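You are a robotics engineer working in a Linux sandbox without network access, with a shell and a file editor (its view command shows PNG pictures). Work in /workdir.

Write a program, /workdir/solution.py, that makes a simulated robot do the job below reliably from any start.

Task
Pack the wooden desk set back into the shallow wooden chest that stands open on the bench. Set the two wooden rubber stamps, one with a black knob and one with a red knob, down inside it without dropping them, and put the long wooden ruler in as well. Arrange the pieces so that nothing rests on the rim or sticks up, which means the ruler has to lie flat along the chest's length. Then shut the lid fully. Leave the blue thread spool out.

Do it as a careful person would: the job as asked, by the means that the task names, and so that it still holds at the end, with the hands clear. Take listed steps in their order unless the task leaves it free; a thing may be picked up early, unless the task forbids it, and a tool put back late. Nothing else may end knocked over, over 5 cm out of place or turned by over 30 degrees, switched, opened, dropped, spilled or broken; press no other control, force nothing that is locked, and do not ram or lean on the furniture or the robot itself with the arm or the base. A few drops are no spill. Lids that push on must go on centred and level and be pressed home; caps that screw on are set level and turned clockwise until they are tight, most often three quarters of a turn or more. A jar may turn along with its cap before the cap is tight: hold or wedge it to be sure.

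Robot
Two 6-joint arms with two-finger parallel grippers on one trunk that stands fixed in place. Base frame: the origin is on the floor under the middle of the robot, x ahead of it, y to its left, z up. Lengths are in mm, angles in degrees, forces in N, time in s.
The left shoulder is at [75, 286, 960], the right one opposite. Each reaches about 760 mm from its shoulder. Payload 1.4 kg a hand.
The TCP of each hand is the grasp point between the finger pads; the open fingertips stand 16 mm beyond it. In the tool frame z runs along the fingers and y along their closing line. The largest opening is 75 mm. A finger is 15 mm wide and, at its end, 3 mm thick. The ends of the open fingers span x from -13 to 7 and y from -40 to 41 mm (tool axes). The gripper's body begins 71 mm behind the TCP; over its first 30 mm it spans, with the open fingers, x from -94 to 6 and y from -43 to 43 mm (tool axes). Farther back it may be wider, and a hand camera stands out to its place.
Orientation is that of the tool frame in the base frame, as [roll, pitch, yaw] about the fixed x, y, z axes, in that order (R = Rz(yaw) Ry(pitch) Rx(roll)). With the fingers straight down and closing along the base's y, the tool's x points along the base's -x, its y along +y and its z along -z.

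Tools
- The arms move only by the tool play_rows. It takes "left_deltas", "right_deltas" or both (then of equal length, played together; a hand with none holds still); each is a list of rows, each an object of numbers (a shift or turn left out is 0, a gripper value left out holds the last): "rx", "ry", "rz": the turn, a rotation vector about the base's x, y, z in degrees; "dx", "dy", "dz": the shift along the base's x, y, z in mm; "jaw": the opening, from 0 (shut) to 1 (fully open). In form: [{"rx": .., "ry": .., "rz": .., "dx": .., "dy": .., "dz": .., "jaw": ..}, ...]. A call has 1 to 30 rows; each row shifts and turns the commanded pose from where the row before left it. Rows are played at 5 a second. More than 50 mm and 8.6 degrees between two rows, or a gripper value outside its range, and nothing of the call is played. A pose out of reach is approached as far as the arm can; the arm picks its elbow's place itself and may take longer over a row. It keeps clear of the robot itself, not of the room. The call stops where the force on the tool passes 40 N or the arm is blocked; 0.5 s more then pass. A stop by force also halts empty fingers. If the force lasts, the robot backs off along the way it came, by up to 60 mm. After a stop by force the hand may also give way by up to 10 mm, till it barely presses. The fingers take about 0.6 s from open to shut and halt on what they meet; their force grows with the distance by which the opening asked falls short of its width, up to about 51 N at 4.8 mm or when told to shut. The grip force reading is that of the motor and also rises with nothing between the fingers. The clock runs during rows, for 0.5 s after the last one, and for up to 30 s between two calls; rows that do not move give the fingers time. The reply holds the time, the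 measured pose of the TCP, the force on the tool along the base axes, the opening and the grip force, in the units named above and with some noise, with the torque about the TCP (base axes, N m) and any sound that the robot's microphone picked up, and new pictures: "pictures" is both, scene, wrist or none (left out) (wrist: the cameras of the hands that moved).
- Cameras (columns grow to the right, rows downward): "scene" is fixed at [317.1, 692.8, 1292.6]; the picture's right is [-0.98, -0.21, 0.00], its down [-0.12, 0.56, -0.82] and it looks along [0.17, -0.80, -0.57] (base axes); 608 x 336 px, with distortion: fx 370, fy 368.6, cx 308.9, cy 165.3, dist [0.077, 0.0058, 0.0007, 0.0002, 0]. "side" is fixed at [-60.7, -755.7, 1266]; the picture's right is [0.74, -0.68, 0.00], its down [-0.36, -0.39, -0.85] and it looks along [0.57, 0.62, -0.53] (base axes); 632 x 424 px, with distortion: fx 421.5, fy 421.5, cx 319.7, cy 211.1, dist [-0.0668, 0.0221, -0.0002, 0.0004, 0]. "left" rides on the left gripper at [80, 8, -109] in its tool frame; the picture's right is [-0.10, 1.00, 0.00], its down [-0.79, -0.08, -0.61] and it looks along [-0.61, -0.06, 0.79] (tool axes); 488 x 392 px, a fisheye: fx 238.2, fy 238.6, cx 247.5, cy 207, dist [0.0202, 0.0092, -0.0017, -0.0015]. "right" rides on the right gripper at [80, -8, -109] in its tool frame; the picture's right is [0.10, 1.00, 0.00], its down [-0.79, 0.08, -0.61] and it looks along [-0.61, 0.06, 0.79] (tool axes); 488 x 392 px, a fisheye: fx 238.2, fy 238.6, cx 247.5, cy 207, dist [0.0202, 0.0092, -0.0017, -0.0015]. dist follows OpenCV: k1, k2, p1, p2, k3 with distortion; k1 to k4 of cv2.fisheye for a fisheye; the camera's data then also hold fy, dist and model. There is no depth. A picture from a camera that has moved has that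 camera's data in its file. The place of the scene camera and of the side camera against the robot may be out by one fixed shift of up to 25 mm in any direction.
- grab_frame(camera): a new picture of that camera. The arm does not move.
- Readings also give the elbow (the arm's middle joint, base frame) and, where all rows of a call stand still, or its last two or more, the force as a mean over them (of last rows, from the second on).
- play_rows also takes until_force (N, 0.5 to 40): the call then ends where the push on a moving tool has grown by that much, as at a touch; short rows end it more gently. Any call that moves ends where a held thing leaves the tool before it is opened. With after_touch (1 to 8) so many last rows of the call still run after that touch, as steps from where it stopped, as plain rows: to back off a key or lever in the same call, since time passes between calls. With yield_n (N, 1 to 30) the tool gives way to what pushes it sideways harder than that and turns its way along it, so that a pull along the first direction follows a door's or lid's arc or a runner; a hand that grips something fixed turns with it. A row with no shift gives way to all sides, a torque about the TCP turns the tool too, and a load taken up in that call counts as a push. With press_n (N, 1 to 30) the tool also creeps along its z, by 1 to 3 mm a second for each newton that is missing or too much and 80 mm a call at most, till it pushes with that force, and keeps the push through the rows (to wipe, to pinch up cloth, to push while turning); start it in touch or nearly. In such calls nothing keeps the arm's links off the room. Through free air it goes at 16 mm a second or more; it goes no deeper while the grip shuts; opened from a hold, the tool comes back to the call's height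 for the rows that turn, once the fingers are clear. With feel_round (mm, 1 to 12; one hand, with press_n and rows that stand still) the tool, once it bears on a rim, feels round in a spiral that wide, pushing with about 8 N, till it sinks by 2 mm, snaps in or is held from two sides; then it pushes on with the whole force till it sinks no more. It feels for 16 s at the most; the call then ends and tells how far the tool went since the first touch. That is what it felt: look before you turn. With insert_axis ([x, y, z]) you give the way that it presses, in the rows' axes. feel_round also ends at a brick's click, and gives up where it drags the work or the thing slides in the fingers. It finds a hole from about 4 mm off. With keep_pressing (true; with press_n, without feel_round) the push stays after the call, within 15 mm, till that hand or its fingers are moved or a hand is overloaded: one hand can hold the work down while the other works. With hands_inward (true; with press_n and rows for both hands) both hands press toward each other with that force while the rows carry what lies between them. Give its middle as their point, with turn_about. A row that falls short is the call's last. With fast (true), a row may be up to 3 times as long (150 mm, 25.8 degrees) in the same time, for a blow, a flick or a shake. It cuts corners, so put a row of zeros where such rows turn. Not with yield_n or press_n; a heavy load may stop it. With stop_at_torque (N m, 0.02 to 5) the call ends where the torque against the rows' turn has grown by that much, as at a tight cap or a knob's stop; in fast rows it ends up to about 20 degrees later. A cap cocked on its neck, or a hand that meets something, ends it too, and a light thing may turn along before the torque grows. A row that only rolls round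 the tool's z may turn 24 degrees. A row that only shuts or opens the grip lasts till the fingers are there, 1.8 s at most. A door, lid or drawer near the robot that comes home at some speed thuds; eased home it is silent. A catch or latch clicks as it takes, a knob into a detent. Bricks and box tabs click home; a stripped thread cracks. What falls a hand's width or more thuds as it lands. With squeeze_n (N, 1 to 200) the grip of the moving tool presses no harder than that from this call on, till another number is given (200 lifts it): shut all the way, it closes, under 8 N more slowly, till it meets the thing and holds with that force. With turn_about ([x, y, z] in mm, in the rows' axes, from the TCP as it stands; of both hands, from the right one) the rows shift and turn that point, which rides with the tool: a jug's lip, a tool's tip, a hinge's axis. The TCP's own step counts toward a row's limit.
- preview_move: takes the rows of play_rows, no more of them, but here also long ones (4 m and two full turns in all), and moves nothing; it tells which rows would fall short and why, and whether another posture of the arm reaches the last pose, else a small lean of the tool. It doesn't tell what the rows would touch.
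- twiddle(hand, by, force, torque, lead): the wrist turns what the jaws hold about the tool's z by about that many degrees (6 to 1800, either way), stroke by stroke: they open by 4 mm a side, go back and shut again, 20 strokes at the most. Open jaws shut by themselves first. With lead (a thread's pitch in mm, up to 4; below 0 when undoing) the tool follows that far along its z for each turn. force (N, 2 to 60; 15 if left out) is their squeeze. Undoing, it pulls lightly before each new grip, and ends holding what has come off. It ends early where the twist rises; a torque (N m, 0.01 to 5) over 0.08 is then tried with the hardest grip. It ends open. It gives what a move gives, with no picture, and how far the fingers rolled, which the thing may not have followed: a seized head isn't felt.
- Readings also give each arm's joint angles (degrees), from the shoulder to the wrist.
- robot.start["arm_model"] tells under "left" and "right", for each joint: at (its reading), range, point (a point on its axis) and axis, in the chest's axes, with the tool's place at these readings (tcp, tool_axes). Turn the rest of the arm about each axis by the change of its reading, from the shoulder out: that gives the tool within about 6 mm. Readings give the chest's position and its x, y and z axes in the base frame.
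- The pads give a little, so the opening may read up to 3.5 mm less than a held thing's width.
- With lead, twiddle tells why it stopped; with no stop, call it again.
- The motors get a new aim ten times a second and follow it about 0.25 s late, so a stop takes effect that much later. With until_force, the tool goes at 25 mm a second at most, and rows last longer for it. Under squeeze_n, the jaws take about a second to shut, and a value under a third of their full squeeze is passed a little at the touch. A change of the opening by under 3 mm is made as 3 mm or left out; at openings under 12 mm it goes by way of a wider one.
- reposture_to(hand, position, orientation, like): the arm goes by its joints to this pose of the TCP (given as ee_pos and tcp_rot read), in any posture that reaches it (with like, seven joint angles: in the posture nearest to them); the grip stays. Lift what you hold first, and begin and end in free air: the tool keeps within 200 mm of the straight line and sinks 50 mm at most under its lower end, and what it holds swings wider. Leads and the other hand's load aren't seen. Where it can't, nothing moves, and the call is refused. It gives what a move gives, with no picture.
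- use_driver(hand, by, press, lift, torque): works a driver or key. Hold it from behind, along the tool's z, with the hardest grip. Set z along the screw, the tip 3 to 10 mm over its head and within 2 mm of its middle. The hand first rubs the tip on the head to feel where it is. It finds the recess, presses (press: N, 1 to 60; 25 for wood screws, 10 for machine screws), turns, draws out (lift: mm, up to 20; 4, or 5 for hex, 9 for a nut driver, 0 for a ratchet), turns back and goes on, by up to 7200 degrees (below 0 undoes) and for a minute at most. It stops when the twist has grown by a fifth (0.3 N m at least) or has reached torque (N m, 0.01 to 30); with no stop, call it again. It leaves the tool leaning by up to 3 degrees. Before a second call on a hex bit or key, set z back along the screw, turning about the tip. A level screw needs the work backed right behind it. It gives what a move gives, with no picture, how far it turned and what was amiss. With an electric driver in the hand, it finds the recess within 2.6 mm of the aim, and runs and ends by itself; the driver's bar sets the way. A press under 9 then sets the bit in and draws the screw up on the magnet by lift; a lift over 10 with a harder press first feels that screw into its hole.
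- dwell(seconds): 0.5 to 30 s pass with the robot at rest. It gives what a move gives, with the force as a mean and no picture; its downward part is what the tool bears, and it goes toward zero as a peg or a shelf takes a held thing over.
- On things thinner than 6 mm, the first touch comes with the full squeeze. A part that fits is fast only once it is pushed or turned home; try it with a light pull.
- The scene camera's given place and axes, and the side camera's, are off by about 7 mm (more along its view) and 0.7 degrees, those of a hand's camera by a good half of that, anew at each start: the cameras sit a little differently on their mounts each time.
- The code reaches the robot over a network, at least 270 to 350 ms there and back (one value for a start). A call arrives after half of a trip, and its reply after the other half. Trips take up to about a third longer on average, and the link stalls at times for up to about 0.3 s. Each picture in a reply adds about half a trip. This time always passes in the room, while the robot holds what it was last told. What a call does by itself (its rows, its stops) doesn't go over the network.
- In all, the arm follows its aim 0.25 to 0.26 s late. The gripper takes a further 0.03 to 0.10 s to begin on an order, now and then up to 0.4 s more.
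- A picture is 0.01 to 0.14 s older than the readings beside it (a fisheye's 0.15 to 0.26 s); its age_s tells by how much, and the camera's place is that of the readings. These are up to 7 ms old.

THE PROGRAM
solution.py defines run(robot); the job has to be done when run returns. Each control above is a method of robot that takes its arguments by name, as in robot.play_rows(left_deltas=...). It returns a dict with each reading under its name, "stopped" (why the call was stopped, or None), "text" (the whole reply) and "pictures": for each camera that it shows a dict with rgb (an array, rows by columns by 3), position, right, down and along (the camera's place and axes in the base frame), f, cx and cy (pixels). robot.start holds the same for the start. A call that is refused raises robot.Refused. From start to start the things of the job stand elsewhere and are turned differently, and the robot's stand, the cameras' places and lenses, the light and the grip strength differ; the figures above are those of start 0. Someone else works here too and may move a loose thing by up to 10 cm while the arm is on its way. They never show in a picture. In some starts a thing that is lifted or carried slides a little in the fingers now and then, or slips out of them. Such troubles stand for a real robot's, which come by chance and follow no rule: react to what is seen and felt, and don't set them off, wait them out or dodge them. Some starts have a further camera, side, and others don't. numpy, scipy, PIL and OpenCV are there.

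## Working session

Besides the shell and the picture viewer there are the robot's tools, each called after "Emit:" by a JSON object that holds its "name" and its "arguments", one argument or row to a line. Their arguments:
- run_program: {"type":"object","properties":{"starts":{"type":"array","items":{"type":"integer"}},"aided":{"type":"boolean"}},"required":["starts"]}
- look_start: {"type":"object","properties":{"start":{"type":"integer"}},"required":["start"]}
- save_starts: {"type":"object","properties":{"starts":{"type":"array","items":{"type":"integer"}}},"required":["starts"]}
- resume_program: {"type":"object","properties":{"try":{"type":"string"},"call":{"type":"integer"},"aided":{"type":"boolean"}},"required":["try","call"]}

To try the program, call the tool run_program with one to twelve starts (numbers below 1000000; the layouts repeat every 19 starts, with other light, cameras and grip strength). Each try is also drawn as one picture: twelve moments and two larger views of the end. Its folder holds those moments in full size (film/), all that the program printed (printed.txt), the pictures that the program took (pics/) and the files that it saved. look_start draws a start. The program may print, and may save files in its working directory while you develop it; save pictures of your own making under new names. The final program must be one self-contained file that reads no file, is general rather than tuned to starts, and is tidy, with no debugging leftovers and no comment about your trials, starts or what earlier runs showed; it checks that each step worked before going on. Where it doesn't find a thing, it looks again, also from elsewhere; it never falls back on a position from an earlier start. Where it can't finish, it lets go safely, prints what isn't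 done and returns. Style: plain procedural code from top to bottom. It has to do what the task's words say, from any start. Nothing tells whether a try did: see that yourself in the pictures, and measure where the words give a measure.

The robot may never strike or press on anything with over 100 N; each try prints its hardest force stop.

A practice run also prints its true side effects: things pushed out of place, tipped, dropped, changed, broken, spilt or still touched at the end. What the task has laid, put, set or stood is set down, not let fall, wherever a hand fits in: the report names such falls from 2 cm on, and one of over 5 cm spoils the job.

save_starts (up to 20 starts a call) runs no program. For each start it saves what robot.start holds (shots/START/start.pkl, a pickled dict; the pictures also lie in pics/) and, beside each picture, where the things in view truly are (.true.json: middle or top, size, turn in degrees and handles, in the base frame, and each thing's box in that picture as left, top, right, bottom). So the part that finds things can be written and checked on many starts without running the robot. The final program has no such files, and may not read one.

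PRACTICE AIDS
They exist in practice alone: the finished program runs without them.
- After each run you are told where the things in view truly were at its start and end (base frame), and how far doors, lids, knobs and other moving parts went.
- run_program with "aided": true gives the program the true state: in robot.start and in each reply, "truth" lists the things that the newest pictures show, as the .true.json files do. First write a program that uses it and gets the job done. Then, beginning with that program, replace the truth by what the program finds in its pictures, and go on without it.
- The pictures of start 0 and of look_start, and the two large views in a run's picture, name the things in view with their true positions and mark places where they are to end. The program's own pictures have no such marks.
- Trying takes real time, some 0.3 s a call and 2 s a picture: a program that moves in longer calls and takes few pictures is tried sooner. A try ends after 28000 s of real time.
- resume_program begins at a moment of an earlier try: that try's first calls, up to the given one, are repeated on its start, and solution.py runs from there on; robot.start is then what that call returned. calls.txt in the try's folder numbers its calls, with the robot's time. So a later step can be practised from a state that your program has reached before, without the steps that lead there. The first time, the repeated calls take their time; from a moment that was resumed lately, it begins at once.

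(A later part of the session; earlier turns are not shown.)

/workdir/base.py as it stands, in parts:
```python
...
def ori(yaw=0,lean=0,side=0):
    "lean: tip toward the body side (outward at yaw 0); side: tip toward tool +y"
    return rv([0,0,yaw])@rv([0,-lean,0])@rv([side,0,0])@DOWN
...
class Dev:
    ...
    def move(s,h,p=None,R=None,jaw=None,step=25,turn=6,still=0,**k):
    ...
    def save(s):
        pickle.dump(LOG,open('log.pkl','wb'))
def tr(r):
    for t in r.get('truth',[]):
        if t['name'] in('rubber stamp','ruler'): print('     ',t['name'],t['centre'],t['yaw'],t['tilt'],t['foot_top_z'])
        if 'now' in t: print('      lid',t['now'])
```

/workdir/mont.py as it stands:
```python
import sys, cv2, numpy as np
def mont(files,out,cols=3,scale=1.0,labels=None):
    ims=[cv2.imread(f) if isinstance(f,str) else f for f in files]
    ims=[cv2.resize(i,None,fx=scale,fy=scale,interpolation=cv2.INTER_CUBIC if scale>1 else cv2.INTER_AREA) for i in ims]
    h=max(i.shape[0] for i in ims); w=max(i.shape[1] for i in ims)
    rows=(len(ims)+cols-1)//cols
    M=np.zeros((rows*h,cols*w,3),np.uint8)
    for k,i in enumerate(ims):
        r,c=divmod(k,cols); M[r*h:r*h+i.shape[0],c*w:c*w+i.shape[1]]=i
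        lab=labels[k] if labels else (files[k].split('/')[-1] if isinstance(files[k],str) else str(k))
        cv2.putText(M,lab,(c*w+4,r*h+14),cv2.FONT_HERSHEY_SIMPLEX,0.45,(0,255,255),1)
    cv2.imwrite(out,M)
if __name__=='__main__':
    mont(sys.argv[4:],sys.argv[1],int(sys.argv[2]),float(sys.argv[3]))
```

```bash
cd /workdir; cat runs/003_start0/printed.txt | grep -v '^      lid' | cut -c1-200 | head -120
```

```text
left t 2.9 cmd [ 250.  330. 1000.] err [-0.7  0.4  0.3] [-0.   0.3  0. ] F [1.0, -0.7, 0.2] T [0.02, -0.01, 0.07] gap 75.1 0.1 q [-7.4, -7.6, 0.0, 107.2, 80.7, 90.0, -7.4]
right t 6.7 cmd [ 389.3 -240.   622.8] err [1.3 0.2 3.3] [ 0.5 -0.4 -0.2] F [0.0, 0.4, 3.7] T [0.03, 0.09, 0.0] gap 75.1 0.1 q [11.1, 54.9, 0.0, 130.3, -30.2, 94.4, 10.4]
right t 8.9 cmd [ 418.9 -240.   559.3] err [1.8 0.9 4. ] [ 0.2 -0.6 -0.2] F [-1.2, 0.1, 3.3] T [0.01, -0.04, -0.01] gap 75.1 0.0 q [10.4, 70.3, 0.0, 115.7, -31.2, 94.4, 9.7]
right t 11.3 cmd [ 440. -240.  511.] err [2.7 0.9 3.5] [ 0.1 -0.8 -0.3] F [-2.5, -0.6, 3.0] T [-0.03, -0.06, -0.04] gap 75.1 0.0 q [9.9, 81.5, 0.0, 102.6, -29.5, 94.4, 9.2]
right t 15.4 cmd [ 440. -240.  511.] err [2.8 0.2 3.9] [-0.  -0.8 -0.1] F [-1.5, 0.6, 3.2] T [0.05, 0.03, 0.02] gap 27.4 23.9 q [9.7, 81.5, 0.0, 102.6, -29.5, 94.2, 8.8]
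      rubber stamp [440.0, -240.0, 493.0] -90.0 0 [455.0, 530.0]
      rubber stamp [440.0, -360.0, 492.0] -90.0 0 [455.0, 530.0]
      ruler [540.0, -340.0, 456.0] -90.0 0 [455.0, 458.0]
right t 18.8 cmd [ 440. -240.  644.] err [-4.4 -0.5 -5.8] [-0.2  0.5  0.1] F [3.7, 1.1, -6.8] T [-0.03, -0.13, 0.02] gap 27.4 23.4 q [9.8, 54.7, 0.0, 119.1, -18.0, 94.2, 8.8]
      rubber stamp [432.0, -242.0, 616.0] -90.0 1 [578.0, 654.0]
      rubber stamp [440.0, -360.0, 492.0] -90.0 0 [455.0, 530.0]
      ruler [540.0, -340.0, 456.0] -90.0 0 [455.0, 458.0]
right t 21.6 cmd [560. -60. 650.] err [ 0.2 -1.5  4.9] [ 0.  -0.6 -0.3] F [-10.8, -6.1, 4.4] T [0.03, -0.1, -0.09] gap 27.4 23.7 q [25.3, 76.0, 0.0, 59.7, 18.9, 88.4, -4.0]
      rubber stamp [557.0, -67.0, 632.0] -61.0 1 [594.0, 670.0]
      rubber stamp [440.0, -360.0, 492.0] -90.0 0 [455.0, 530.0]
      ruler [540.0, -340.0, 456.0] -90.0 0 [455.0, 458.0]
right t 24.1 cmd [560. -60. 545.] err [ 1.1 -1.3  4.1] [ 0.  -0.6 -0.3] F [-4.2, -0.8, 2.8] T [-0.05, -0.01, -0.05] gap 27.4 23.8 q [25.3, 97.6, 0.0, 40.0, 17.0, 88.4, -4.0]
      rubber stamp [557.0, -67.0, 526.0] -61.0 1 [487.0, 564.0]
      rubber stamp [440.0, -360.0, 492.0] -90.0 0 [455.0, 530.0]
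      ruler [540.0, -340.0, 456.0] -90.0 0 [455.0, 458.0]
right t 26.1 cmd [560. -60. 535.] err [ 1.6 -0.5  4.8] [-0.  -0.7 -0.3] F [-6.8, -2.9, 4.7] T [-0.02, -0.07, -0.06] gap 27.4 23.9 q [25.4, 100.6, 0.0, 35.8, 18.1, 88.4, -4.1]
      rubber stamp [558.0, -66.0, 516.0] -60.0 1 [478.0, 554.0]
      rubber stamp [440.0, -360.0, 492.0] -90.0 0 [455.0, 530.0]
      ruler [540.0, -340.0, 456.0] -90.0 0 [455.0, 458.0]
right t 27.9 cmd [560. -60. 528.] err [ 2.1 -0.8  5.3] [-0.1 -0.6 -0.3] F [-2.5, -1.8, 2.2] T [0.03, -0.05, -0.04] gap 27.4 23.7 q [25.3, 103.0, 0.0, 32.3, 19.2, 88.4, -4.1]
      rubber stamp [558.0, -66.0, 510.0] -60.0 1 [472.0, 548.0]
      rubber stamp [440.0, -360.0, 492.0] -90.0 0 [455.0, 530.0]
      ruler [540.0, -340.0, 456.0] -90.0 0 [455.0, 458.0]
right t 29.6 cmd [560. -60. 521.] err [ 3.  -0.6  7. ] [-0.  -0.7 -0.3] F [-6.2, -2.4, 5.4] T [-0.04, -0.01, -0.06] gap 27.4 23.8 q [25.3, 105.5, 0.0, 28.3, 20.8, 88.5, -4.1]
      rubber stamp [559.0, -66.0, 505.0] -60.0 1 [467.0, 543.0]
      rubber stamp [440.0, -360.0, 492.0] -90.0 0 [455.0, 530.0]
      ruler [540.0, -340.0, 456.0] -90.0 0 [455.0, 458.0]
right t 31.4 cmd [560. -60. 514.] err [ 8.9  2.5 14. ] [ 0.5 -1.7 -0.2] F [-3.3, -1.0, 5.7] T [-0.09, 0.03, 0.0] gap 27.2 22.8 q [25.4, 108.2, 0.0, 22.6, 22.5, 88.5, -4.2]
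      rubber stamp [562.0, -64.0, 506.0] -60.0 7 [467.0, 545.0]
      rubber stamp [440.0, -360.0, 492.0] -90.0 0 [455.0, 530.0]
      ruler [540.0, -340.0, 456.0] -90.0 0 [455.0, 458.0]
right t 33.8 cmd [560. -60. 514.] err [ 6.4  0.8 10.5] [ 0.2 -1.5 -0.4] F [3.2, 2.1, -2.5] T [-0.01, 0.0, 0.0] gap 60.1 0.1 q [25.3, 108.2, 0.0, 23.6, 21.9, 88.5, -4.1]
      rubber stamp [558.0, -67.0, 504.0] -60.0 0 [467.0, 542.0]
      rubber stamp [440.0, -360.0, 492.0] -90.0 0 [455.0, 530.0]
      ruler [540.0, -340.0, 456.0] -90.0 0 [455.0, 458.0]
right t 37.0 cmd [516.1 -85.4 628.8] err [-6.3 -1.6 -7.3] [-0.5  0.9 -0. ] F [5.2, 3.1, -4.0] T [-0.05, 0.07, -0.04] gap 60.1 0.0 q [25.1, 71.2, 0.0, 80.1, 4.8, 88.0, -4.5]
      rubber stamp [558.0, -67.0, 504.0] -60.0 0 [467.0, 542.0]
      rubber stamp [440.0, -360.0, 492.0] -90.0 0 [455.0, 530.0]
      ruler [540.0, -340.0, 456.0] -90.0 0 [455.0, 458.0]
right t 39.2 cmd [ 420. -150.  680.] err [-4.7  0.2 -4. ] [-0.2  0.8  0.7] F [4.4, 2.8, -3.4] T [0.01, 0.1, 0.01] gap 60.1 0.0 q [24.7, 47.7, 0.0, 118.5, -8.4, 99.7, 21.9]
right t 41.8 cmd [ 389.3 -360.   622.8] err [-2.7 -0.4  1.2] [-0.2  0.  -0.5] F [0.0, 0.6, 2.6] T [-0.04, 0.05, -0.03] gap 75.1 0.2 q [-11.4, 55.2, 0.0, 130.6, -30.5, 85.6, -10.0]
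right t 44.1 cmd [ 418.9 -360.   559.3] err [ 1.9 -1.9  3. ] [-0.3 -0.7 -0.2] F [-3.2, -0.4, 5.1] T [0.0, -0.04, 0.08] gap 75.1 0.0 q [-10.6, 70.5, 0.0, 115.6, -31.5, 85.7, -9.5]
right t 46.6 cmd [ 440. -360.  511.] err [ 3.  -1.6  3.8] [-0.1 -0.9 -0.1] F [-2.7, -0.5, 3.7] T [0.0, -0.08, 0.03] gap 75.1 0.1 q [-9.9, 81.5, 0.0, 102.6, -29.7, 85.8, -8.9]
right t 50.6 cmd [ 440. -360.  511.] err [ 2.8 -1.1  2.9] [-0.2 -0.7 -0.1] F [0.2, -0.3, 2.0] T [0.01, 0.05, 0.05] gap 27.2 22.7 q [-9.8, 81.7, 0.0, 102.3, -29.4, 86.0, -8.8]
      rubber stamp [558.0, -67.0, 504.0] -60.0 0 [467.0, 542.0]
      rubber stamp [440.0, -360.0, 493.0] -90.0 0 [455.0, 530.0]
      ruler [540.0, -340.0, 456.0] -90.0 0 [455.0, 458.0]
right t 54.0 cmd [ 440. -360.  644.] err [-3.7  0.  -5.6] [ 0.   0.4 -0.1] F [0.8, -0.2, -3.6] T [-0.01, -0.07, 0.02] gap 27.2 22.8 q [-9.8, 54.7, 0.0, 119.0, -18.0, 86.0, -8.8]
      rubber stamp [558.0, -67.0, 504.0] -60.0 0 [467.0, 542.0]
      rubber stamp [432.0, -359.0, 617.0] -90.0 1 [579.0, 655.0]
      ruler [540.0, -340.0, 456.0] -90.0 0 [455.0, 458.0]
right t 58.0 cmd [560. -10. 650.] err [ 1.4 -1.7  4.1] [ 0.3 -0.4 -0.6] F [-10.7, -6.4, 4.2] T [0.02, -0.07, -0.02] gap 27.2 23.0 q [29.9, 83.8, 0.0, 43.0, 27.8, 90.1, 0.4]
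      rubber stamp [558.0, -67.0, 504.0] -60.0 0 [467.0, 542.0]
      rubber stamp [558.0, -16.0, 632.0] -60.0 0 [594.0, 669.0]
      ruler [540.0, -340.0, 456.0] -90.0 0 [455.0, 458.0]
right t 60.3 cmd [560. -10. 545.] err [-4.4 -3.3 22.3] [-0.1  0.2 -0.3] F [-2.2, -1.9, 1.5] T [0.02, -0.03, -0.04] gap 27.2 22.3 q [30.0, 105.6, 0.0, 17.8, 31.7, 90.1, 0.3]
      rubber stamp [555.0, -69.0, 506.0] -60.0 6 [467.0, 545.0]
      rubber stamp [550.0, -20.0, 545.0] -60.0 1 [508.0, 583.0]
      ruler [540.0, -340.0, 456.0] -90.0 0 [455.0, 458.0]
right t 62.0 cmd [560. -10. 535.] err [-2.9 -2.4 30.2] [ 0.1 -0.3 -0.3] F [-0.2, -0.5, -0.7] T [-0.06, 0.07, -0.03] gap 27.2 22.9 q [30.1, 108.0, 0.0, 13.5, 33.1, 90.1, 0.4]
      rubber stamp [557.0, -68.0, 505.0] -60.0 3 [467.0, 543.0]
      rubber stamp [551.0, -19.0, 543.0] -60.0 0 [506.0, 581.0]
      ruler [540.0, -340.0, 456.0] -90.0 0 [455.0, 458.0]
right t 63.8 cmd [560. -10. 528.] err [-2.9 -2.3 32.8] [ 0.4 -0.6 -0.3] F [0.6, -1.1, 0.4] T [0.0, 0.05, -0.07] gap 27.2 22.9 q [30.1, 108.7, 0.0, 13.4, 32.3, 90.1, 0.3]
      rubber stamp [558.0, -67.0, 504.0] -60.0 0 [467.0, 542.0]
      rubber stamp [552.0, -19.0, 539.0] -60.0 0 [502.0, 577.0]
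      ruler [540.0, -340.0, 456.0] -90.0 0 [455.0, 458.0]
right t 64.9 cmd [560. -10. 521.] err [-3.1 -2.4 39.7] [ 0.4 -0.6 -0.3] F [-0.1, 1.7, 0.9] T [-0.05, 0.03, -0.03] gap 27.2 22.5 q [30.1, 108.7, 0.0, 13.4, 32.3, 90.1, 0.3]
      rubber stamp [558.0, -67.0, 504.0] -60.0 0 [467.0, 542.0]
      rubber stamp [551.0, -19.0, 539.0] -60.0 0 [502.0, 577.0]
      ruler [540.0, -340.0, 456.0] -90.0 0 [455.0, 458.0]
right t 66.7 cmd [560. -10. 514.] err [-3.7 -2.8 43.3] [ 0.4 -0.7 -0.3] F [0.8, -0.3, 1.7] T [-0.01, 0.04, -0.07] gap 27.2 22.7 q [30.1, 108.9, 0.0, 13.8, 31.5, 90.1, 0.3]
      rubber stamp [558.0, -67.0, 504.0] -60.0 0 [467.0, 542.0]
      rubber stamp [551.0, -19.0, 536.0] -60.0 0 [498.0, 573.0]
      ruler [540.0, -340.0, 456.0] -90.0 0 [455.0, 458.0]
right t 68.7 cmd [560. -10. 514.] err [-3.7 -3.  43.1] [ 0.5 -0.6 -0.4] F [-0.1, -0.1, 1.4] T [-0.05, 0.05, 0.0] gap 60.1 0.2 q [30.0, 108.8, 0.0, 14.0, 31.4, 90.1, 0.4]
      rubber stamp [558.0, -67.0, 504.0] -60.0 0 [467.0, 542.0]
      rubber stamp [550.0, -7.0, 520.0] -46.0 13 [476.0, 564.0]
      ruler [540.0, -340.0, 456.0] -90.0 0 [455.0, 458.0]
right t 71.9 cmd [516.1 -35.4 628.8] err [-9.9 -5.3 26.5] [-0.1  0.7 -0.2] F [7.1, 4.4, -4.3] T [0.01, 0.09, 0.0] gap 60.1 0.1 q [30.1, 68.6, 0.0, 75.8, 11.4, 89.8, 0.4]
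      rubber stamp [559.0, -71.0, 504.0] -61.0 0 [467.0, 542.0]
      rubber stamp [579.0, 32.0, 482.0] -27.0 90 [467.0, 497.0]
      ruler [540.0, -340.0, 456.0] -90.0 0 [455.0, 458.0]
right t 74.3 cmd [ 420. -150.  680.] err [-9.5 -3.  28.3] [-0.4  0.4  0.5] F [4.4, 1.7, -3.3] T [0.03, 0.1, 0.05] gap 60.1 0.0 q [24.7, 40.6, 0.0, 121.2, -4.4, 100.1, 22.1]
right t 77.6 cmd [ 580. -340.  540.] err [-3.8 -3.2 37.7] [-0.2 -1.  -0.3] F [-10.4, 0.6, 6.4] T [-0.06, -0.07, -0.05] gap 60.1 0.0 q [-4.9, 84.8, 0.0, 60.1, 14.1, 88.5, -4.4]
right t 80.9 cmd [ 580. -340.  490.] err [-3.3 -3.5 38.5] [-0.2 -1.1 -0.2] F [-5.7, 0.3, 4.3] T [-0.05, -0.04, -0.02] gap 60.1 0.0 q [-4.9, 95.7, 0.0, 49.0, 14.3, 88.5, -4.5]
      rubber stamp [559.0, -71.0, 504.0] -61.0 0 [467.0, 542.0]
      rubber stamp [579.0, 32.0, 482.0] -27.0 90 [467.0, 497.0]
      ruler [540.0, -340.0, 456.0] -90.0 0 [455.0, 458.0]
right t 82.7 cmd [ 580. -340.  478.] err [-3.2 -3.5 37.8] [-0.2 -1.  -0.2] F [-5.1, -0.1, 4.8] T [-0.06, -0.04, -0.09] gap 60.1 0.1 q [-4.9, 99.0, 0.0, 45.0, 15.1, 88.5, -4.5]
      rubber stamp [559.0, -71.0, 504.0] -61.0 0 [467.0, 542.0]
      rubber stamp [579.0, 32.0, 482.0] -27.0 90 [467.0, 497.0]
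      ruler [540.0, -340.0, 456.0] -90.0 0 [455.0, 458.0]
right t 84.6 cmd [ 580. -340.  470.] err [-2.2 -3.9 37.9] [-0.2 -1.1 -0.2] F [-6.6, 1.1, 4.2] T [-0.07, -0.05, -0.04] gap 60.1 0.1 q [-4.9, 101.6, 0.0, 41.3, 16.1, 88.5, -4.5]
      rubber stamp [559.0, -71.0, 504.0] -61.0 0 [467.0, 542.0]
      rubber stamp [579.0, 32.0, 482.0] -27.0 90 [467.0, 497.0]
      ruler [540.0, -340.0, 456.0] -90.0 0 [455.0, 458.0]
right t 86.5 cmd [ 580. -340.  462.] err [-2.  -3.8 38.3] [-0.2 -1.  -0.2] F [-5.2, 0.1, 4.4] T [-0.03, -0.06, -0.04] gap 60.1 0.0 q [-4.9, 103.9, 0.0, 38.0, 17.0, 88.5, -4.5]
      rubber stamp [559.0, -71.0, 504.0] -61.0 0 [467.0, 542.0]
      rubber stamp [579.0, 32.0, 482.0] -27.0 90 [467.0, 497.0]
      ruler [612.0, -356.0, 456.0] -88.0 0 [455.0, 458.0]
right t 88.2 cmd [ 580. -340.  455.] err [-1.8 -4.1 37.9] [-0.2 -1.1 -0.2] F [-0.5, 0.9, 0.8] T [-0.03, 0.0, -0.06] gap 60.1 0.0 q [-5.0, 106.6, 0.0, 34.0, 18.3, 88.5, -4.5]
      rubber stamp [559.0, -71.0, 504.0] -61.0 0 [467.0, 542.0]
      rubber stamp [579.0, 32.0, 482.0] -27.0 90 [467.0, 497.0]
      ruler [612.0, -356.0, 456.0] -88.0 0 [455.0, 458.0]
right t 90.4 cmd [ 560. -340.  455.] err [-13.2  -1.6  26.2] [-0.1  0.5 -0.2] F [4.8, -0.2, -4.5] T [-0.03, 0.09, -0.06] gap 60.1 0.0 q [-5.0, 101.5, 0.0, 49.4, 9.6, 88.4, -4.6]
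      rubber stamp [559.0, -71.0, 504.0] -61.0 0 [467.0, 542.0]
      rubber stamp [579.0, 32.0, 482.0] -27.0 90 [467.0, 497.0]
      ruler [612.0, -356.0, 456.0] -88.0 0 [455.0, 458.0]
right t 92.6 cmd [ 540. -340.  455.] err [-15.4  -1.9  25.4] [ 0.   0.7 -0.2] F [4.3, -0.1, -4.0] T [0.0, 0.02, -0.02] gap 60.1 0.0 q [-5.3, 97.2, 0.0, 60.9, 2.6, 88.3, -4.8]
      rubber stamp [559.0, -71.0, 504.0] -61.0 0 [467.0, 542.0]
      rubber stamp [579.0, 32.0, 482.0] -27.0 90 [467.0, 497.0]
      ruler [612.0, -356.0, 456.0] -88.0 0 [455.0, 458.0]
right t 94.8 cmd [ 520. -340.  455.] err [-14.4  -1.8  25.9] [ 0.   0.7 -0.2] F [3.4, -1.6, -4.0] T [-0.03, 0.03, -0.03] gap 60.1 0.1 q [-5.5, 94.2, 0.0, 69.5, -2.9, 88.3, -5.0]
      rubber stamp [559.0, -71.0, 504.0] -61.0 0 [467.0, 542.0]
```

View /workdir/runs/003_start0/film.png

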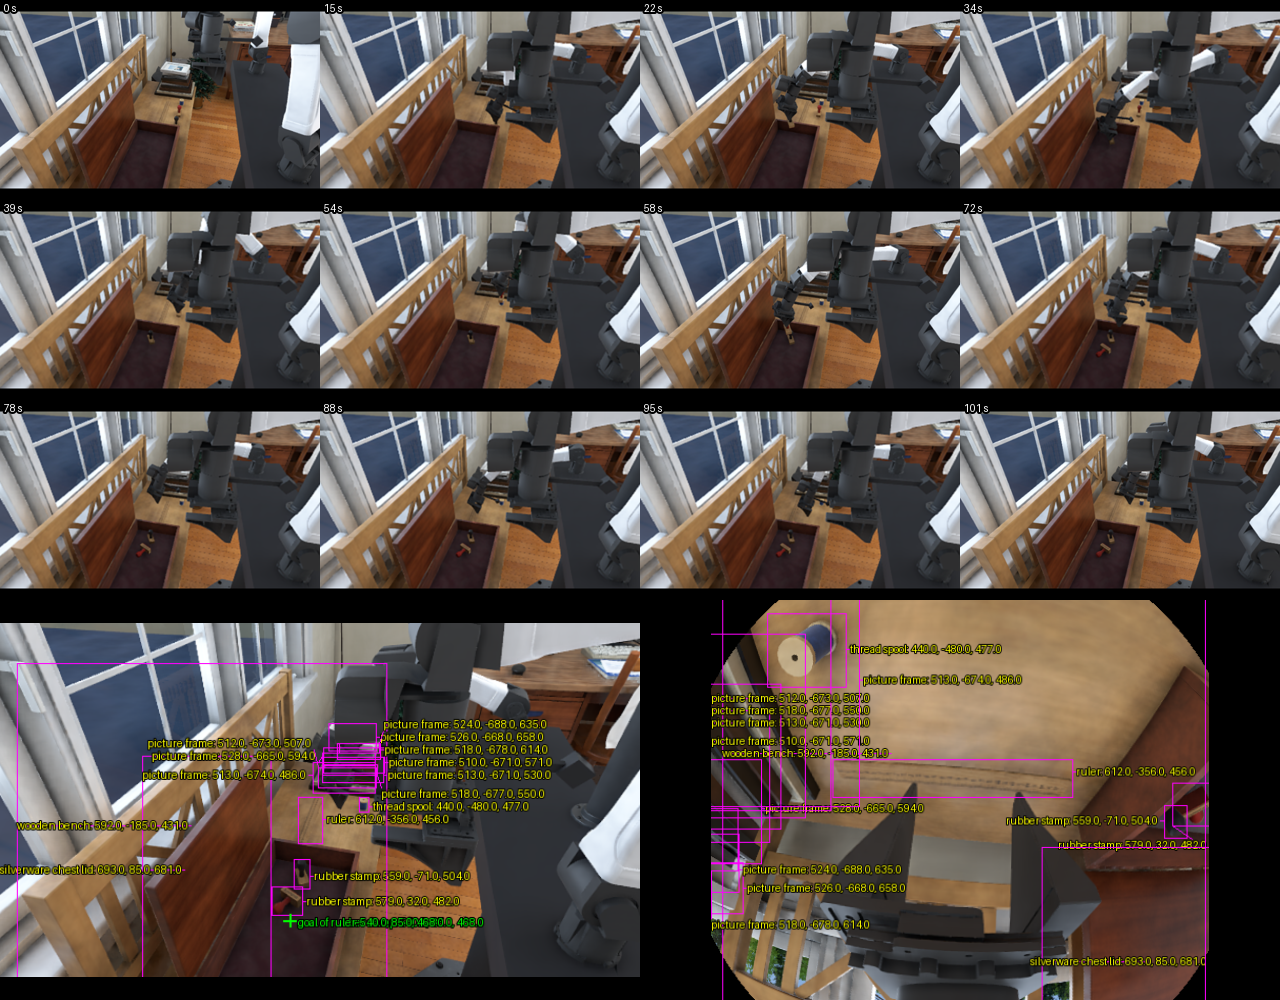

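```bash
cd /workdir; cat > e3.py <<'E'
def ruler(d):
    return [t for t in d.last['truth'] if t['name']=='ruler'][0]
def tipP(tip,R): return np.array(tip,float)-16*R[:,2]
def run(robot):
    d=Dev(robot); h='right'
    try:
        R=ori(0,38)
        r=d.move(h,tipP((600,-340,520),R),R,jaw=0.8,pictures='wrist'); tr(r)
        x=ruler(d)['centre'][0]; y=ruler(d)['centre'][1]+10
        for z in (480,468,460,452,444):
            r=d.move(h,tipP((x+3,y,z),R),R,step=6,still=2,pictures='wrist'); tr(r)
        for xx in (590,560,530,500,480):
            r=d.move(h,tipP((xx,y,440),R),R,step=5,still=2,pictures='wrist'); tr(r)
        r=d.move(h,(480,-340,580),R,step=10,pictures='wrist'); tr(r)
        t=ruler(d); x,y,_=t['centre']; 
        R=ori(t['yaw']+180,0)
        r=d.move(h,tipP((x,y,540),R),R,jaw=0.75,pictures='wrist'); tr(r)
        for z in (480,465,457,450,443):
            r=d.move(h,tipP((x,y,z),R),R,step=6,still=2,pictures='wrist'); tr(r)
        r=d.move(h,jaw=0,squeeze_n=30,still=4,pictures='wrist'); tr(r)
        for z in (470,500,560):
            r=d.move(h,tipP((x,y,z),R),R,step=8,still=2,pictures='wrist'); tr(r)
    finally:
        d.save()
E
cat base.py e3.py > solution.py
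cat > show.sh <<'E'
#!/bin/bash
cat runs/$1*/printed.txt | grep -v -E "${2:-^      lid|rubber}" | sed -e 's/ q \[.*//' | cut -c1-220
E
chmod +x show.sh
```

```text
(no output)
```

Emit:
{"name": "resume_program", "arguments": {
  "try": "003_start0",
  "call": 40,
  "aided": true
}}

```text
start 0: the program ran to its end; ended at 155 s after 22 calls; force stops 0; side effects: desk ruler is still touched; picture: runs/004_start0/film.png
truly, at the start (base frame, mm): rubber stamp middle [440.0, -240.0, 492.0], turned -90.0 degrees; silverware chest top [540.0, 85.0, 468.0], turned -90.0 degrees; rubber stamp middle [440.0, -360.0, 492.0], turned -90.0 degrees; ruler middle [540.0, -340.0, 456.0], turned -90.0 degrees; silverware chest lid middle [693.0, 85.0, 681.0], turned to 92.0 degrees (shut 0.0, open 92.0)
truly, at the end (base frame, mm): rubber stamp middle [559.0, -71.0, 504.0], turned -61.0 degrees; silverware chest top [540.0, 85.0, 468.0], turned -90.0 degrees; rubber stamp middle [579.0, 32.0, 482.0], turned -27.0 degrees; ruler middle [485.0, -353.0, 561.0], turned -79.0 degrees; silverware chest lid middle [693.0, 85.0, 681.0], turned to 92.0 degrees (shut 0.0, open 92.0); thread spool middle [440.0, -480.0, 477.0], turned -90.0 degrees; wooden bench middle [592.0, -185.0, 431.0], turned -90.0 degrees; picture frame middle [528.0, -665.0, 594.0], turned -87.0 degrees; picture frame middle [510.0, -671.0, 571.0], turned -92.0 degrees; picture frame middle [513.0, -671.0, 530.0], turned -91.0 degrees; picture frame middle [518.0, -677.0, 550.0], turned -89.0 degrees; picture frame middle [526.0, -668.0, 658.0], turned -94.0 degrees; picture frame middle [512.0, -673.0, 507.0], turned -88.0 degrees; picture frame middle [518.0, -678.0, 614.0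], turned -95.0 degrees; picture frame middle [513.0, -674.0, 486.0], turned -90.0 degrees; picture frame middle [520.0, -672.0, 466.0], turned -90.0 degrees
truly, parts that move: silverware chest lid turns from 0 (shut) to 92 (open) degrees: 92 at the start, 92 to 92 on the way, 92 at the end
, 95.7, 0.0, 64.6, 19.5, 89.5, -101.7]
      rubber stamp [559.0, -71.0, 504.0] -61.0 0 [467.0, 542.0]
      rubber stamp [579.0, 32.0, 482.0] -27.0 90 [467.0, 497.0]
      ruler [484.0, -354.0, 456.0] -80.0 0 [455.0, 458.0]
      lid 92.0
right t 142.5 cmd [ 484. -354.  466.] err [ 5.9  0.8 10.6] [ 0.6 -0.3  0.1] F [-3.9, -0.2, 3.0] T [0.07, -0.02, -0.01] gap 56.2 0.0 q [-1.6, 97.0, 0.0, 63.3, 19.5, 89.5, -101.7]
      rubber stamp [559.0, -71.0, 504.0] -61.0 0 [467.0, 542.0]
      rubber stamp [579.0, 32.0, 482.0] -27.0 90 [467.0, 497.0]
      ruler [484.0, -354.0, 456.0] -80.0 0 [455.0, 458.0]
      lid 92.0
right t 144.4 cmd [ 484. -354.  459.] err [ 8.1  0.6 11.6] [ 0.5 -0.5  0.1] F [-3.7, -0.7, 4.3] T [0.06, -0.04, 0.0] gap 56.2 0.1 q [-1.6, 98.7, 0.0, 60.9, 20.0, 89.5, -101.7]
      rubber stamp [559.0, -71.0, 504.0] -61.0 0 [467.0, 542.0]
      rubber stamp [579.0, 32.0, 482.0] -27.0 90 [467.0, 497.0]
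      ruler [484.0, -354.0, 456.0] -80.0 0 [455.0, 458.0]
      lid 92.0
right t 147.2 cmd [ 484. -354.  459.] err [ 9.6 -0.3 11.8] [ 0.5 -0.5 -0. ] F [3.3, -0.2, -0.7] T [0.08, 0.1, -0.02] gap 32.9 27.2 q [-1.7, 98.9, 0.0, 60.3, 20.2, 89.5, -101.7]
      rubber stamp [559.0, -71.0, 504.0] -61.0 0 [467.0, 542.0]
      rubber stamp [579.0, 32.0, 482.0] -27.0 90 [467.0, 497.0]
      ruler [494.0, -352.0, 457.0] -79.0 0 [455.0, 458.0]
      lid 92.0
right t 149.4 cmd [ 484. -354.  486.] err [-3.6 -0.2  0.4] [0.4 1.2 0. ] F [3.8, 0.4, -4.7] T [0.02, 0.02, -0.01] gap 32.9 27.5 q [-1.6, 94.3, 0.0, 67.2, 19.7, 89.7, -101.7]
      rubber stamp [559.0, -71.0, 504.0] -61.0 0 [467.0, 542.0]
      rubber stamp [579.0, 32.0, 482.0] -27.0 90 [467.0, 497.0]
      ruler [480.0, -353.0, 472.0] -79.0 2 [469.0, 474.0]
      lid 92.0
right t 151.6 cmd [ 484. -354.  516.] err [-3.  -0.4  0.6] [0.4 1.2 0. ] F [3.1, 0.3, -3.7] T [0.01, 0.04, -0.04] gap 32.9 26.9 q [-1.7, 87.7, 0.0, 73.7, 19.8, 89.7, -101.7]
      rubber stamp [559.0, -71.0, 504.0] -61.0 0 [467.0, 542.0]
      rubber stamp [579.0, 32.0, 482.0] -27.0 90 [467.0, 497.0]
      ruler [481.0, -353.0, 502.0] -79.0 2 [499.0, 504.0]
      lid 92.0
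right t 154.5 cmd [ 484. -354.  576.] err [ 0.1 -0.5 -0.2] [0.4 0.9 0. ] F [3.0, -1.0, -3.9] T [0.0, -0.02, -0.03] gap 32.9 27.5 q [-1.7, 76.1, 0.0, 82.7, 22.1, 89.7, -101.7]
      rubber stamp [559.0, -71.0, 504.0] -61.0 0 [467.0, 542.0]
      rubber stamp [579.0, 32.0, 482.0] -27.0 90 [467.0, 497.0]
      ruler [485.0, -353.0, 561.0] -79.0 1 [559.0, 563.0]
      lid 92.0
```

```bash
cd /workdir; ls runs; ./show.sh 004
```

```text
002_start0
003_start0
004_start0
right t 102.2 cmd [ 590.1 -340.   532.6] err [ 4.8 -2.6 12. ] [-0.2 -0.3 -0.1] F [-6.3, 0.3, 5.6] T [-0.04, 0.02, 0.0] gap 60.1 0.0
      ruler [612.0, -356.0, 456.0] -88.0 0 [455.0, 458.0]
right t 105.2 cmd [ 605.1 -346.   492.6] err [ 8.1 -0.1 12.9] [-0.2 -1.  -0. ] F [-4.8, 1.4, 4.7] T [0.0, -0.09, -0.06] gap 60.1 0.2
      ruler [612.0, -356.0, 456.0] -88.0 0 [455.0, 458.0]
right t 107.0 cmd [ 605.1 -346.   480.6] err [ 7.9 -0.2 13.1] [-0.1 -0.9  0. ] F [-5.0, 1.3, 4.9] T [-0.01, -0.06, -0.08] gap 60.1 0.1
      ruler [612.0, -356.0, 456.0] -88.0 0 [455.0, 458.0]
right t 108.8 cmd [ 605.1 -346.   472.6] err [ 7.9  0.1 11.7] [-0.2 -0.9 -0. ] F [-5.0, 0.9, 5.4] T [0.0, -0.05, -0.09] gap 60.1 0.1
      ruler [612.0, -356.0, 456.0] -88.0 0 [455.0, 458.0]
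right t 110.6 cmd [ 605.1 -346.   464.6] err [ 9.3 -0.6 13.3] [-0.1 -1.2  0. ] F [-6.4, 1.2, 6.3] T [-0.02, -0.03, -0.09] gap 60.1 0.0
      ruler [613.0, -356.0, 456.0] -88.0 0 [455.0, 458.0]
right t 112.4 cmd [ 605.1 -346.   456.6] err [19.1 -1.  20.8] [ 0.  -2.6  0.2] F [-5.9, 0.6, 7.2] T [0.02, -0.02, -0.05] gap 60.1 0.1
      ruler [621.0, -356.0, 456.0] -90.0 0 [455.0, 458.0]
right t 115.1 cmd [ 580.1 -346.   452.6] err [30.2 -0.9 25. ] [-0.1 -5.3  0.1] F [8.0, -0.6, -5.4] T [0.09, 0.01, -0.08] gap 60.1 0.0
      ruler [611.0, -356.0, 456.0] -87.0 0 [455.0, 458.0]
right t 117.7 cmd [ 550.1 -346.   452.6] err [30.3 -0.6 24.1] [ 0.2 -5.5  0.1] F [3.2, -0.7, 0.0] T [0.1, -0.07, -0.06] gap 60.1 0.0
      ruler [580.0, -355.0, 456.0] -91.0 0 [455.0, 458.0]
right t 120.3 cmd [ 520.1 -346.   452.6] err [31.5 -1.3 24. ] [ 0.3 -5.7  0.1] F [3.0, 0.9, 0.3] T [0.07, -0.07, -0.12] gap 60.1 0.3
      ruler [550.0, -356.0, 456.0] -93.0 0 [455.0, 458.0]
right t 122.8 cmd [ 490.1 -346.   452.6] err [32.1 -1.  23.8] [ 0.2 -6.  -0. ] F [2.9, 0.3, 0.3] T [0.1, -0.08, -0.07] gap 60.1 0.3
      ruler [527.0, -357.0, 456.0] -86.0 0 [455.0, 458.0]
right t 125.0 cmd [ 470.1 -346.   452.6] err [33.4 -1.1 23.6] [ 0.2 -6.2  0.1] F [2.5, 1.1, 0.2] T [0.1, -0.08, -0.11] gap 60.1 0.0
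      ruler [511.0, -357.0, 456.0] -82.0 0 [455.0, 458.0]
right t 128.6 cmd [ 480. -340.  580.] err [1.2 0.8 0.7] [ 0.2 -0.1  0.5] F [1.4, -0.1, -3.0] T [0.02, -0.04, 0.09] gap 60.1 0.0
      ruler [484.0, -354.0, 456.0] -80.0 0 [455.0, 458.0]
right t 133.5 cmd [ 484. -354.  556.] err [ 7.  -0.3 10.4] [ 0.6 -0.3 -0. ] F [0.7, -1.1, -0.2] T [0.05, 0.06, -0.01] gap 56.2 0.0
      ruler [484.0, -354.0, 456.0] -80.0 0 [455.0, 458.0]
right t 136.9 cmd [ 484. -354.  496.] err [ 5.7  0.1 10.4] [ 0.5 -0.   0.1] F [-3.5, 0.3, 4.6] T [0.04, -0.01, 0.0] gap 56.2 0.1
      ruler [484.0, -354.0, 456.0] -80.0 0 [455.0, 458.0]
right t 138.9 cmd [ 484. -354.  481.] err [ 7.7  0.2 11.1] [ 0.5 -0.4  0.1] F [-4.0, -1.0, 3.6] T [0.02, -0.01, 0.01] gap 56.2 0.1
      ruler [484.0, -354.0, 456.0] -80.0 0 [455.0, 458.0]
right t 140.7 cmd [ 484. -354.  473.] err [6.7 0.6 9.9] [ 0.6 -0.3  0.1] F [-3.3, 0.0, 3.8] T [0.06, -0.04, -0.04] gap 56.2 0.1
      ruler [484.0, -354.0, 456.0] -80.0 0 [455.0, 458.0]
right t 142.5 cmd [ 484. -354.  466.] err [ 5.9  0.8 10.6] [ 0.6 -0.3  0.1] F [-3.9, -0.2, 3.0] T [0.07, -0.02, -0.01] gap 56.2 0.0
      ruler [484.0, -354.0, 456.0] -80.0 0 [455.0, 458.0]
right t 144.4 cmd [ 484. -354.  459.] err [ 8.1  0.6 11.6] [ 0.5 -0.5  0.1] F [-3.7, -0.7, 4.3] T [0.06, -0.04, 0.0] gap 56.2 0.1
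      ruler [484.0, -354.0, 456.0] -80.0 0 [455.0, 458.0]
right t 147.2 cmd [ 484. -354.  459.] err [ 9.6 -0.3 11.8] [ 0.5 -0.5 -0. ] F [3.3, -0.2, -0.7] T [0.08, 0.1, -0.02] gap 32.9 27.2
      ruler [494.0, -352.0, 457.0] -79.0 0 [455.0, 458.0]
right t 149.4 cmd [ 484. -354.  486.] err [-3.6 -0.2  0.4] [0.4 1.2 0. ] F [3.8, 0.4, -4.7] T [0.02, 0.02, -0.01] gap 32.9 27.5
      ruler [480.0, -353.0, 472.0] -79.0 2 [469.0, 474.0]
right t 151.6 cmd [ 484. -354.  516.] err [-3.  -0.4  0.6] [0.4 1.2 0. ] F [3.1, 0.3, -3.7] T [0.01, 0.04, -0.04] gap 32.9 26.9
      ruler [481.0, -353.0, 502.0] -79.0 2 [499.0, 504.0]
right t 154.5 cmd [ 484. -354.  576.] err [ 0.1 -0.5 -0.2] [0.4 0.9 0. ] F [3.0, -1.0, -3.9] T [0.0, -0.02, -0.03] gap 32.9 27.5
      ruler [485.0, -353.0, 561.0] -79.0 1 [559.0, 563.0]
```

```bash
cd /workdir; P=runs/004_start0/pics; ls $P/*.png | wc -l; F=($(ls $P/*right.png)); n=${#F[@]}; python3 mont.py v/a.png 3 1.0 ${F[n-22]} ${F[n-18]} ${F[n-15]} ${F[n-11]} ${F[n-10]} ${F[n-9]} ${F[n-5]} ${F[n-4]} ${F[n-1]}
cat > e4.py <<'E'
def ruler(d):
    return [t for t in d.last['truth'] if t['name']=='ruler'][0]
def tipP(tip,R): return np.array(tip,float)-16*R[:,2]
def run(robot):
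    d=Dev(robot); h='right'
    try:
        r=d.move(h,d.cmd[h][0]+[0,0,-108],step=10,pictures='wrist'); tr(r)
        r=d.move(h,jaw=0.75,still=3)
        r=d.move(h,d.cmd[h][0]+[0,0,60],step=10,pictures='wrist'); tr(r)
        for off,lean,side,sq in ((-80,0,0,50),(-80,15,0,50),(0,0,3,50),(0,0,-3,50),(0,0,6,50),(0,0,-6,50),(-110,10,0,50)):
            print('TEST',off,lean,side,sq)
            t=ruler(d); c=np.array(t['centre']); a=np.radians(t['yaw']+180); x,y=c[:2]+off*np.array([np.cos(a),np.sin(a)])-[6,0]
            R=ori(t['yaw']+180,lean,side)
            r=d.move(h,tipP((x,y,500),R),R,jaw=0.75)
            r=d.move(h,tipP((x,y,440),R),R,step=6,still=2)
            r=d.move(h,jaw=0,squeeze_n=sq,still=2,pictures='wrist'); tr(r)
            r=d.move(h,tipP((x,y,520),R),R,step=8,still=10,pictures='wrist'); tr(r)
            r=d.move(h,tipP((x,y,448),R),R,step=8)
            r=d.move(h,jaw=0.75,still=2)
            r=d.move(h,tipP((x,y,510),R),R,step=10,pictures='wrist'); tr(r)
    finally:
        d.save()
E
cat base.py e4.py > solution.py
```

```text
23
```

View /workdir/v/a.png

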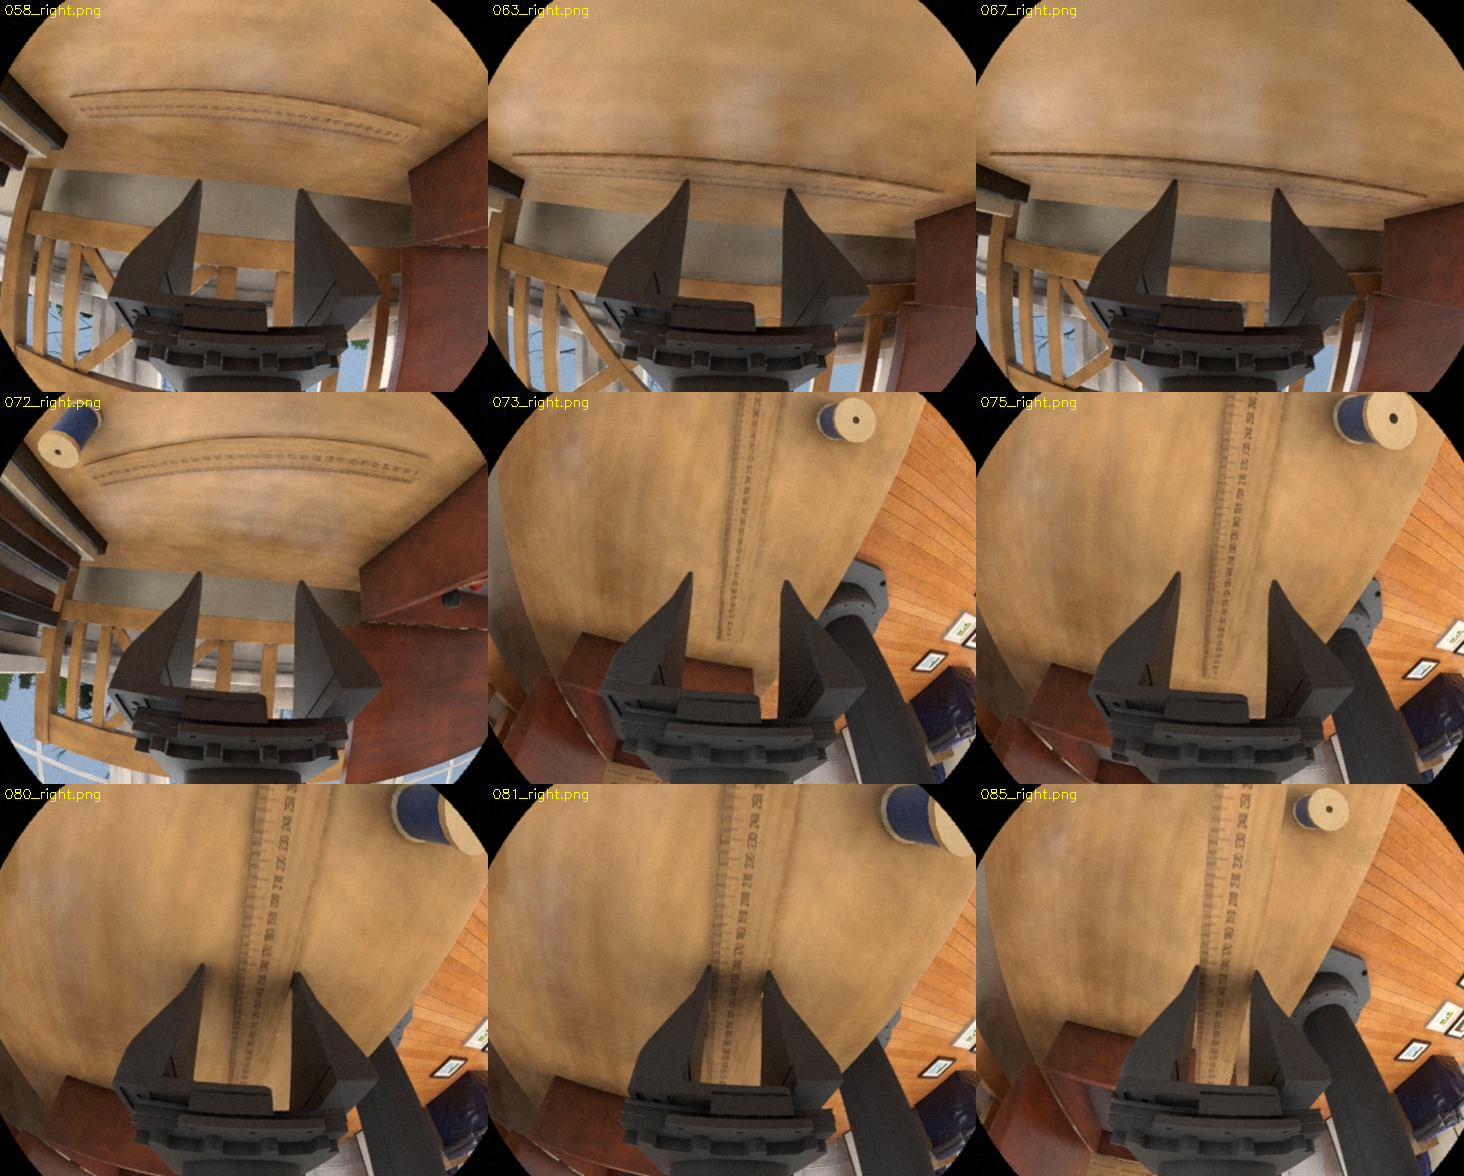

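Emit:
{"name": "resume_program", "arguments": {
  "try": "004_start0",
  "call": 62,
  "aided": true
}}

```text
start 0: the program ran to its end; ended at 297 s after 52 calls; force stops 0; side effects: none; picture: runs/005_start0/film.png
truly, at the start (base frame, mm): rubber stamp middle [440.0, -240.0, 492.0], turned -90.0 degrees; silverware chest top [540.0, 85.0, 468.0], turned -90.0 degrees; rubber stamp middle [440.0, -360.0, 492.0], turned -90.0 degrees; ruler middle [540.0, -340.0, 456.0], turned -90.0 degrees; silverware chest lid middle [693.0, 85.0, 681.0], turned to 92.0 degrees (shut 0.0, open 92.0)
truly, at the end (base frame, mm): rubber stamp middle [559.0, -71.0, 504.0], turned -61.0 degrees; silverware chest top [540.0, 85.0, 468.0], turned -90.0 degrees; rubber stamp middle [579.0, 32.0, 482.0], turned -27.0 degrees; ruler middle [504.0, -347.0, 456.0], turned -74.0 degrees; silverware chest lid middle [693.0, 85.0, 681.0], turned to 92.0 degrees (shut 0.0, open 92.0); thread spool middle [440.0, -480.0, 477.0], turned -90.0 degrees; picture frame middle [513.0, -671.0, 530.0], turned -91.0 degrees; picture frame middle [528.0, -665.0, 594.0], turned -87.0 degrees; picture frame middle [510.0, -671.0, 571.0], turned -92.0 degrees; picture frame middle [512.0, -673.0, 507.0], turned -88.0 degrees; picture frame middle [518.0, -677.0, 550.0], turned -89.0 degrees; picture frame middle [513.0, -674.0, 486.0], turned -90.0 degrees; picture frame middle [520.0, -672.0, 466.0], turned -90.0 degrees; picture frame middle [518.0, -678.0, 614.0], turned -95.0 degrees; wooden bench middle [592.0, -185.0, 431.0], turned -90.0 degrees; picture frame middle [526.0, -668.0, 658.0], turned -94.0 degrees
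truly, parts that move: silverware chest lid turns from 0 (shut) to 92 (open) degrees: 92 at the start, 92 to 92 on the way, 92 at the end
[-0.8, 93.1, 0.0, 77.2, 2.3, 91.3, -105.9]
right t 274.5 cmd [ 481.4 -353.5  463.9] err [ 5.2  1.9 15.1] [-3.  -1.6 -1.1] F [-0.2, 0.3, 1.2] T [0.0, -0.01, 0.03] gap 56.7 0.1 q [-0.7, 93.0, 0.0, 77.2, 2.2, 91.4, -105.9]
right t 276.8 cmd [ 481.4 -353.5  525.9] err [-1.9  3.   5.3] [-2.6 -0.9 -0.7] F [2.3, -0.7, -4.4] T [0.01, -0.03, 0.0] gap 56.7 0.0 q [-0.8, 81.4, 0.0, 89.2, 2.7, 91.0, -106.2]
      rubber stamp [559.0, -71.0, 504.0] -61.0 0 [467.0, 542.0]
      rubber stamp [579.0, 32.0, 482.0] -27.0 90 [467.0, 497.0]
      ruler [510.0, -349.0, 456.0] -73.0 0 [455.0, 458.0]
      lid 92.0
TEST -110 10 0 50
right t 278.6 cmd [ 537.  -456.9  515.8] err [-10.3  32.5  18.3] [-5.5 -4.2 -1.5] F [-5.7, 1.4, 3.5] T [-0.02, -0.04, -0.01] gap 56.7 0.0 q [-11.8, 90.5, 0.0, 59.1, 29.8, 85.8, -117.4]
right t 281.8 cmd [ 537.  -456.9  455.8] err [-9.5 31.9 19.1] [-5.6 -4.3 -1.4] F [-5.1, 1.5, 4.8] T [-0.02, -0.01, -0.02] gap 56.7 0.1 q [-11.8, 105.8, 0.0, 40.7, 32.8, 85.8, -117.6]
right t 283.7 cmd [ 537.  -456.9  455.8] err [-9.5 32.6 19.4] [-5.2 -4.2 -1.4] F [-4.1, 0.9, 4.3] T [-0.02, -0.01, 0.02] gap 0.0 40.0 q [-11.8, 105.9, 0.0, 40.1, 33.5, 85.4, -117.6]
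      rubber stamp [559.0, -71.0, 504.0] -61.0 0 [467.0, 542.0]
      rubber stamp [579.0, 32.0, 482.0] -27.0 90 [467.0, 497.0]
      ruler [510.0, -349.0, 456.0] -73.0 0 [455.0, 458.0]
      lid 92.0
right t 288.7 cmd [ 537.  -456.9  535.8] err [-18.   35.    7.1] [-5.  -3.  -1.4] F [3.4, -0.2, -4.3] T [0.02, 0.01, 0.03] gap 0.0 39.1 q [-11.8, 87.9, 0.0, 62.6, 30.2, 85.4, -117.6]
      rubber stamp [559.0, -71.0, 504.0] -61.0 0 [467.0, 542.0]
      rubber stamp [579.0, 32.0, 482.0] -27.0 90 [467.0, 497.0]
      ruler [504.0, -347.0, 456.0] -74.0 0 [455.0, 458.0]
      lid 92.0
right t 291.5 cmd [ 537.  -456.9  463.8] err [-9.  32.8 18.3] [-5.3 -4.4 -1.4] F [-7.2, 1.0, 6.5] T [0.02, -0.05, 0.03] gap 0.0 39.3 q [-11.8, 103.7, 0.0, 43.2, 32.4, 85.4, -117.6]
right t 294.2 cmd [ 537.  -456.9  463.8] err [-7.9 32.9 19.3] [-5.3 -4.4 -1.4] F [-2.8, 1.0, 2.8] T [-0.01, -0.02, 0.01] gap 56.0 0.0 q [-11.8, 103.7, 0.0, 43.0, 32.6, 85.5, -117.6]
right t 296.6 cmd [ 537.  -456.9  525.8] err [-19.5  35.2   8.1] [-4.9 -2.9 -1.4] F [5.8, -1.0, -4.5] T [-0.01, 0.04, 0.02] gap 56.0 0.0 q [-11.8, 89.6, 0.0, 61.2, 30.0, 85.4, -117.6]
      rubber stamp [559.0, -71.0, 504.0] -61.0 0 [467.0, 542.0]
      rubber stamp [579.0, 32.0, 482.0] -27.0 90 [467.0, 497.0]
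      ruler [504.0, -347.0, 456.0] -74.0 0 [455.0, 458.0]
      lid 92.0
```

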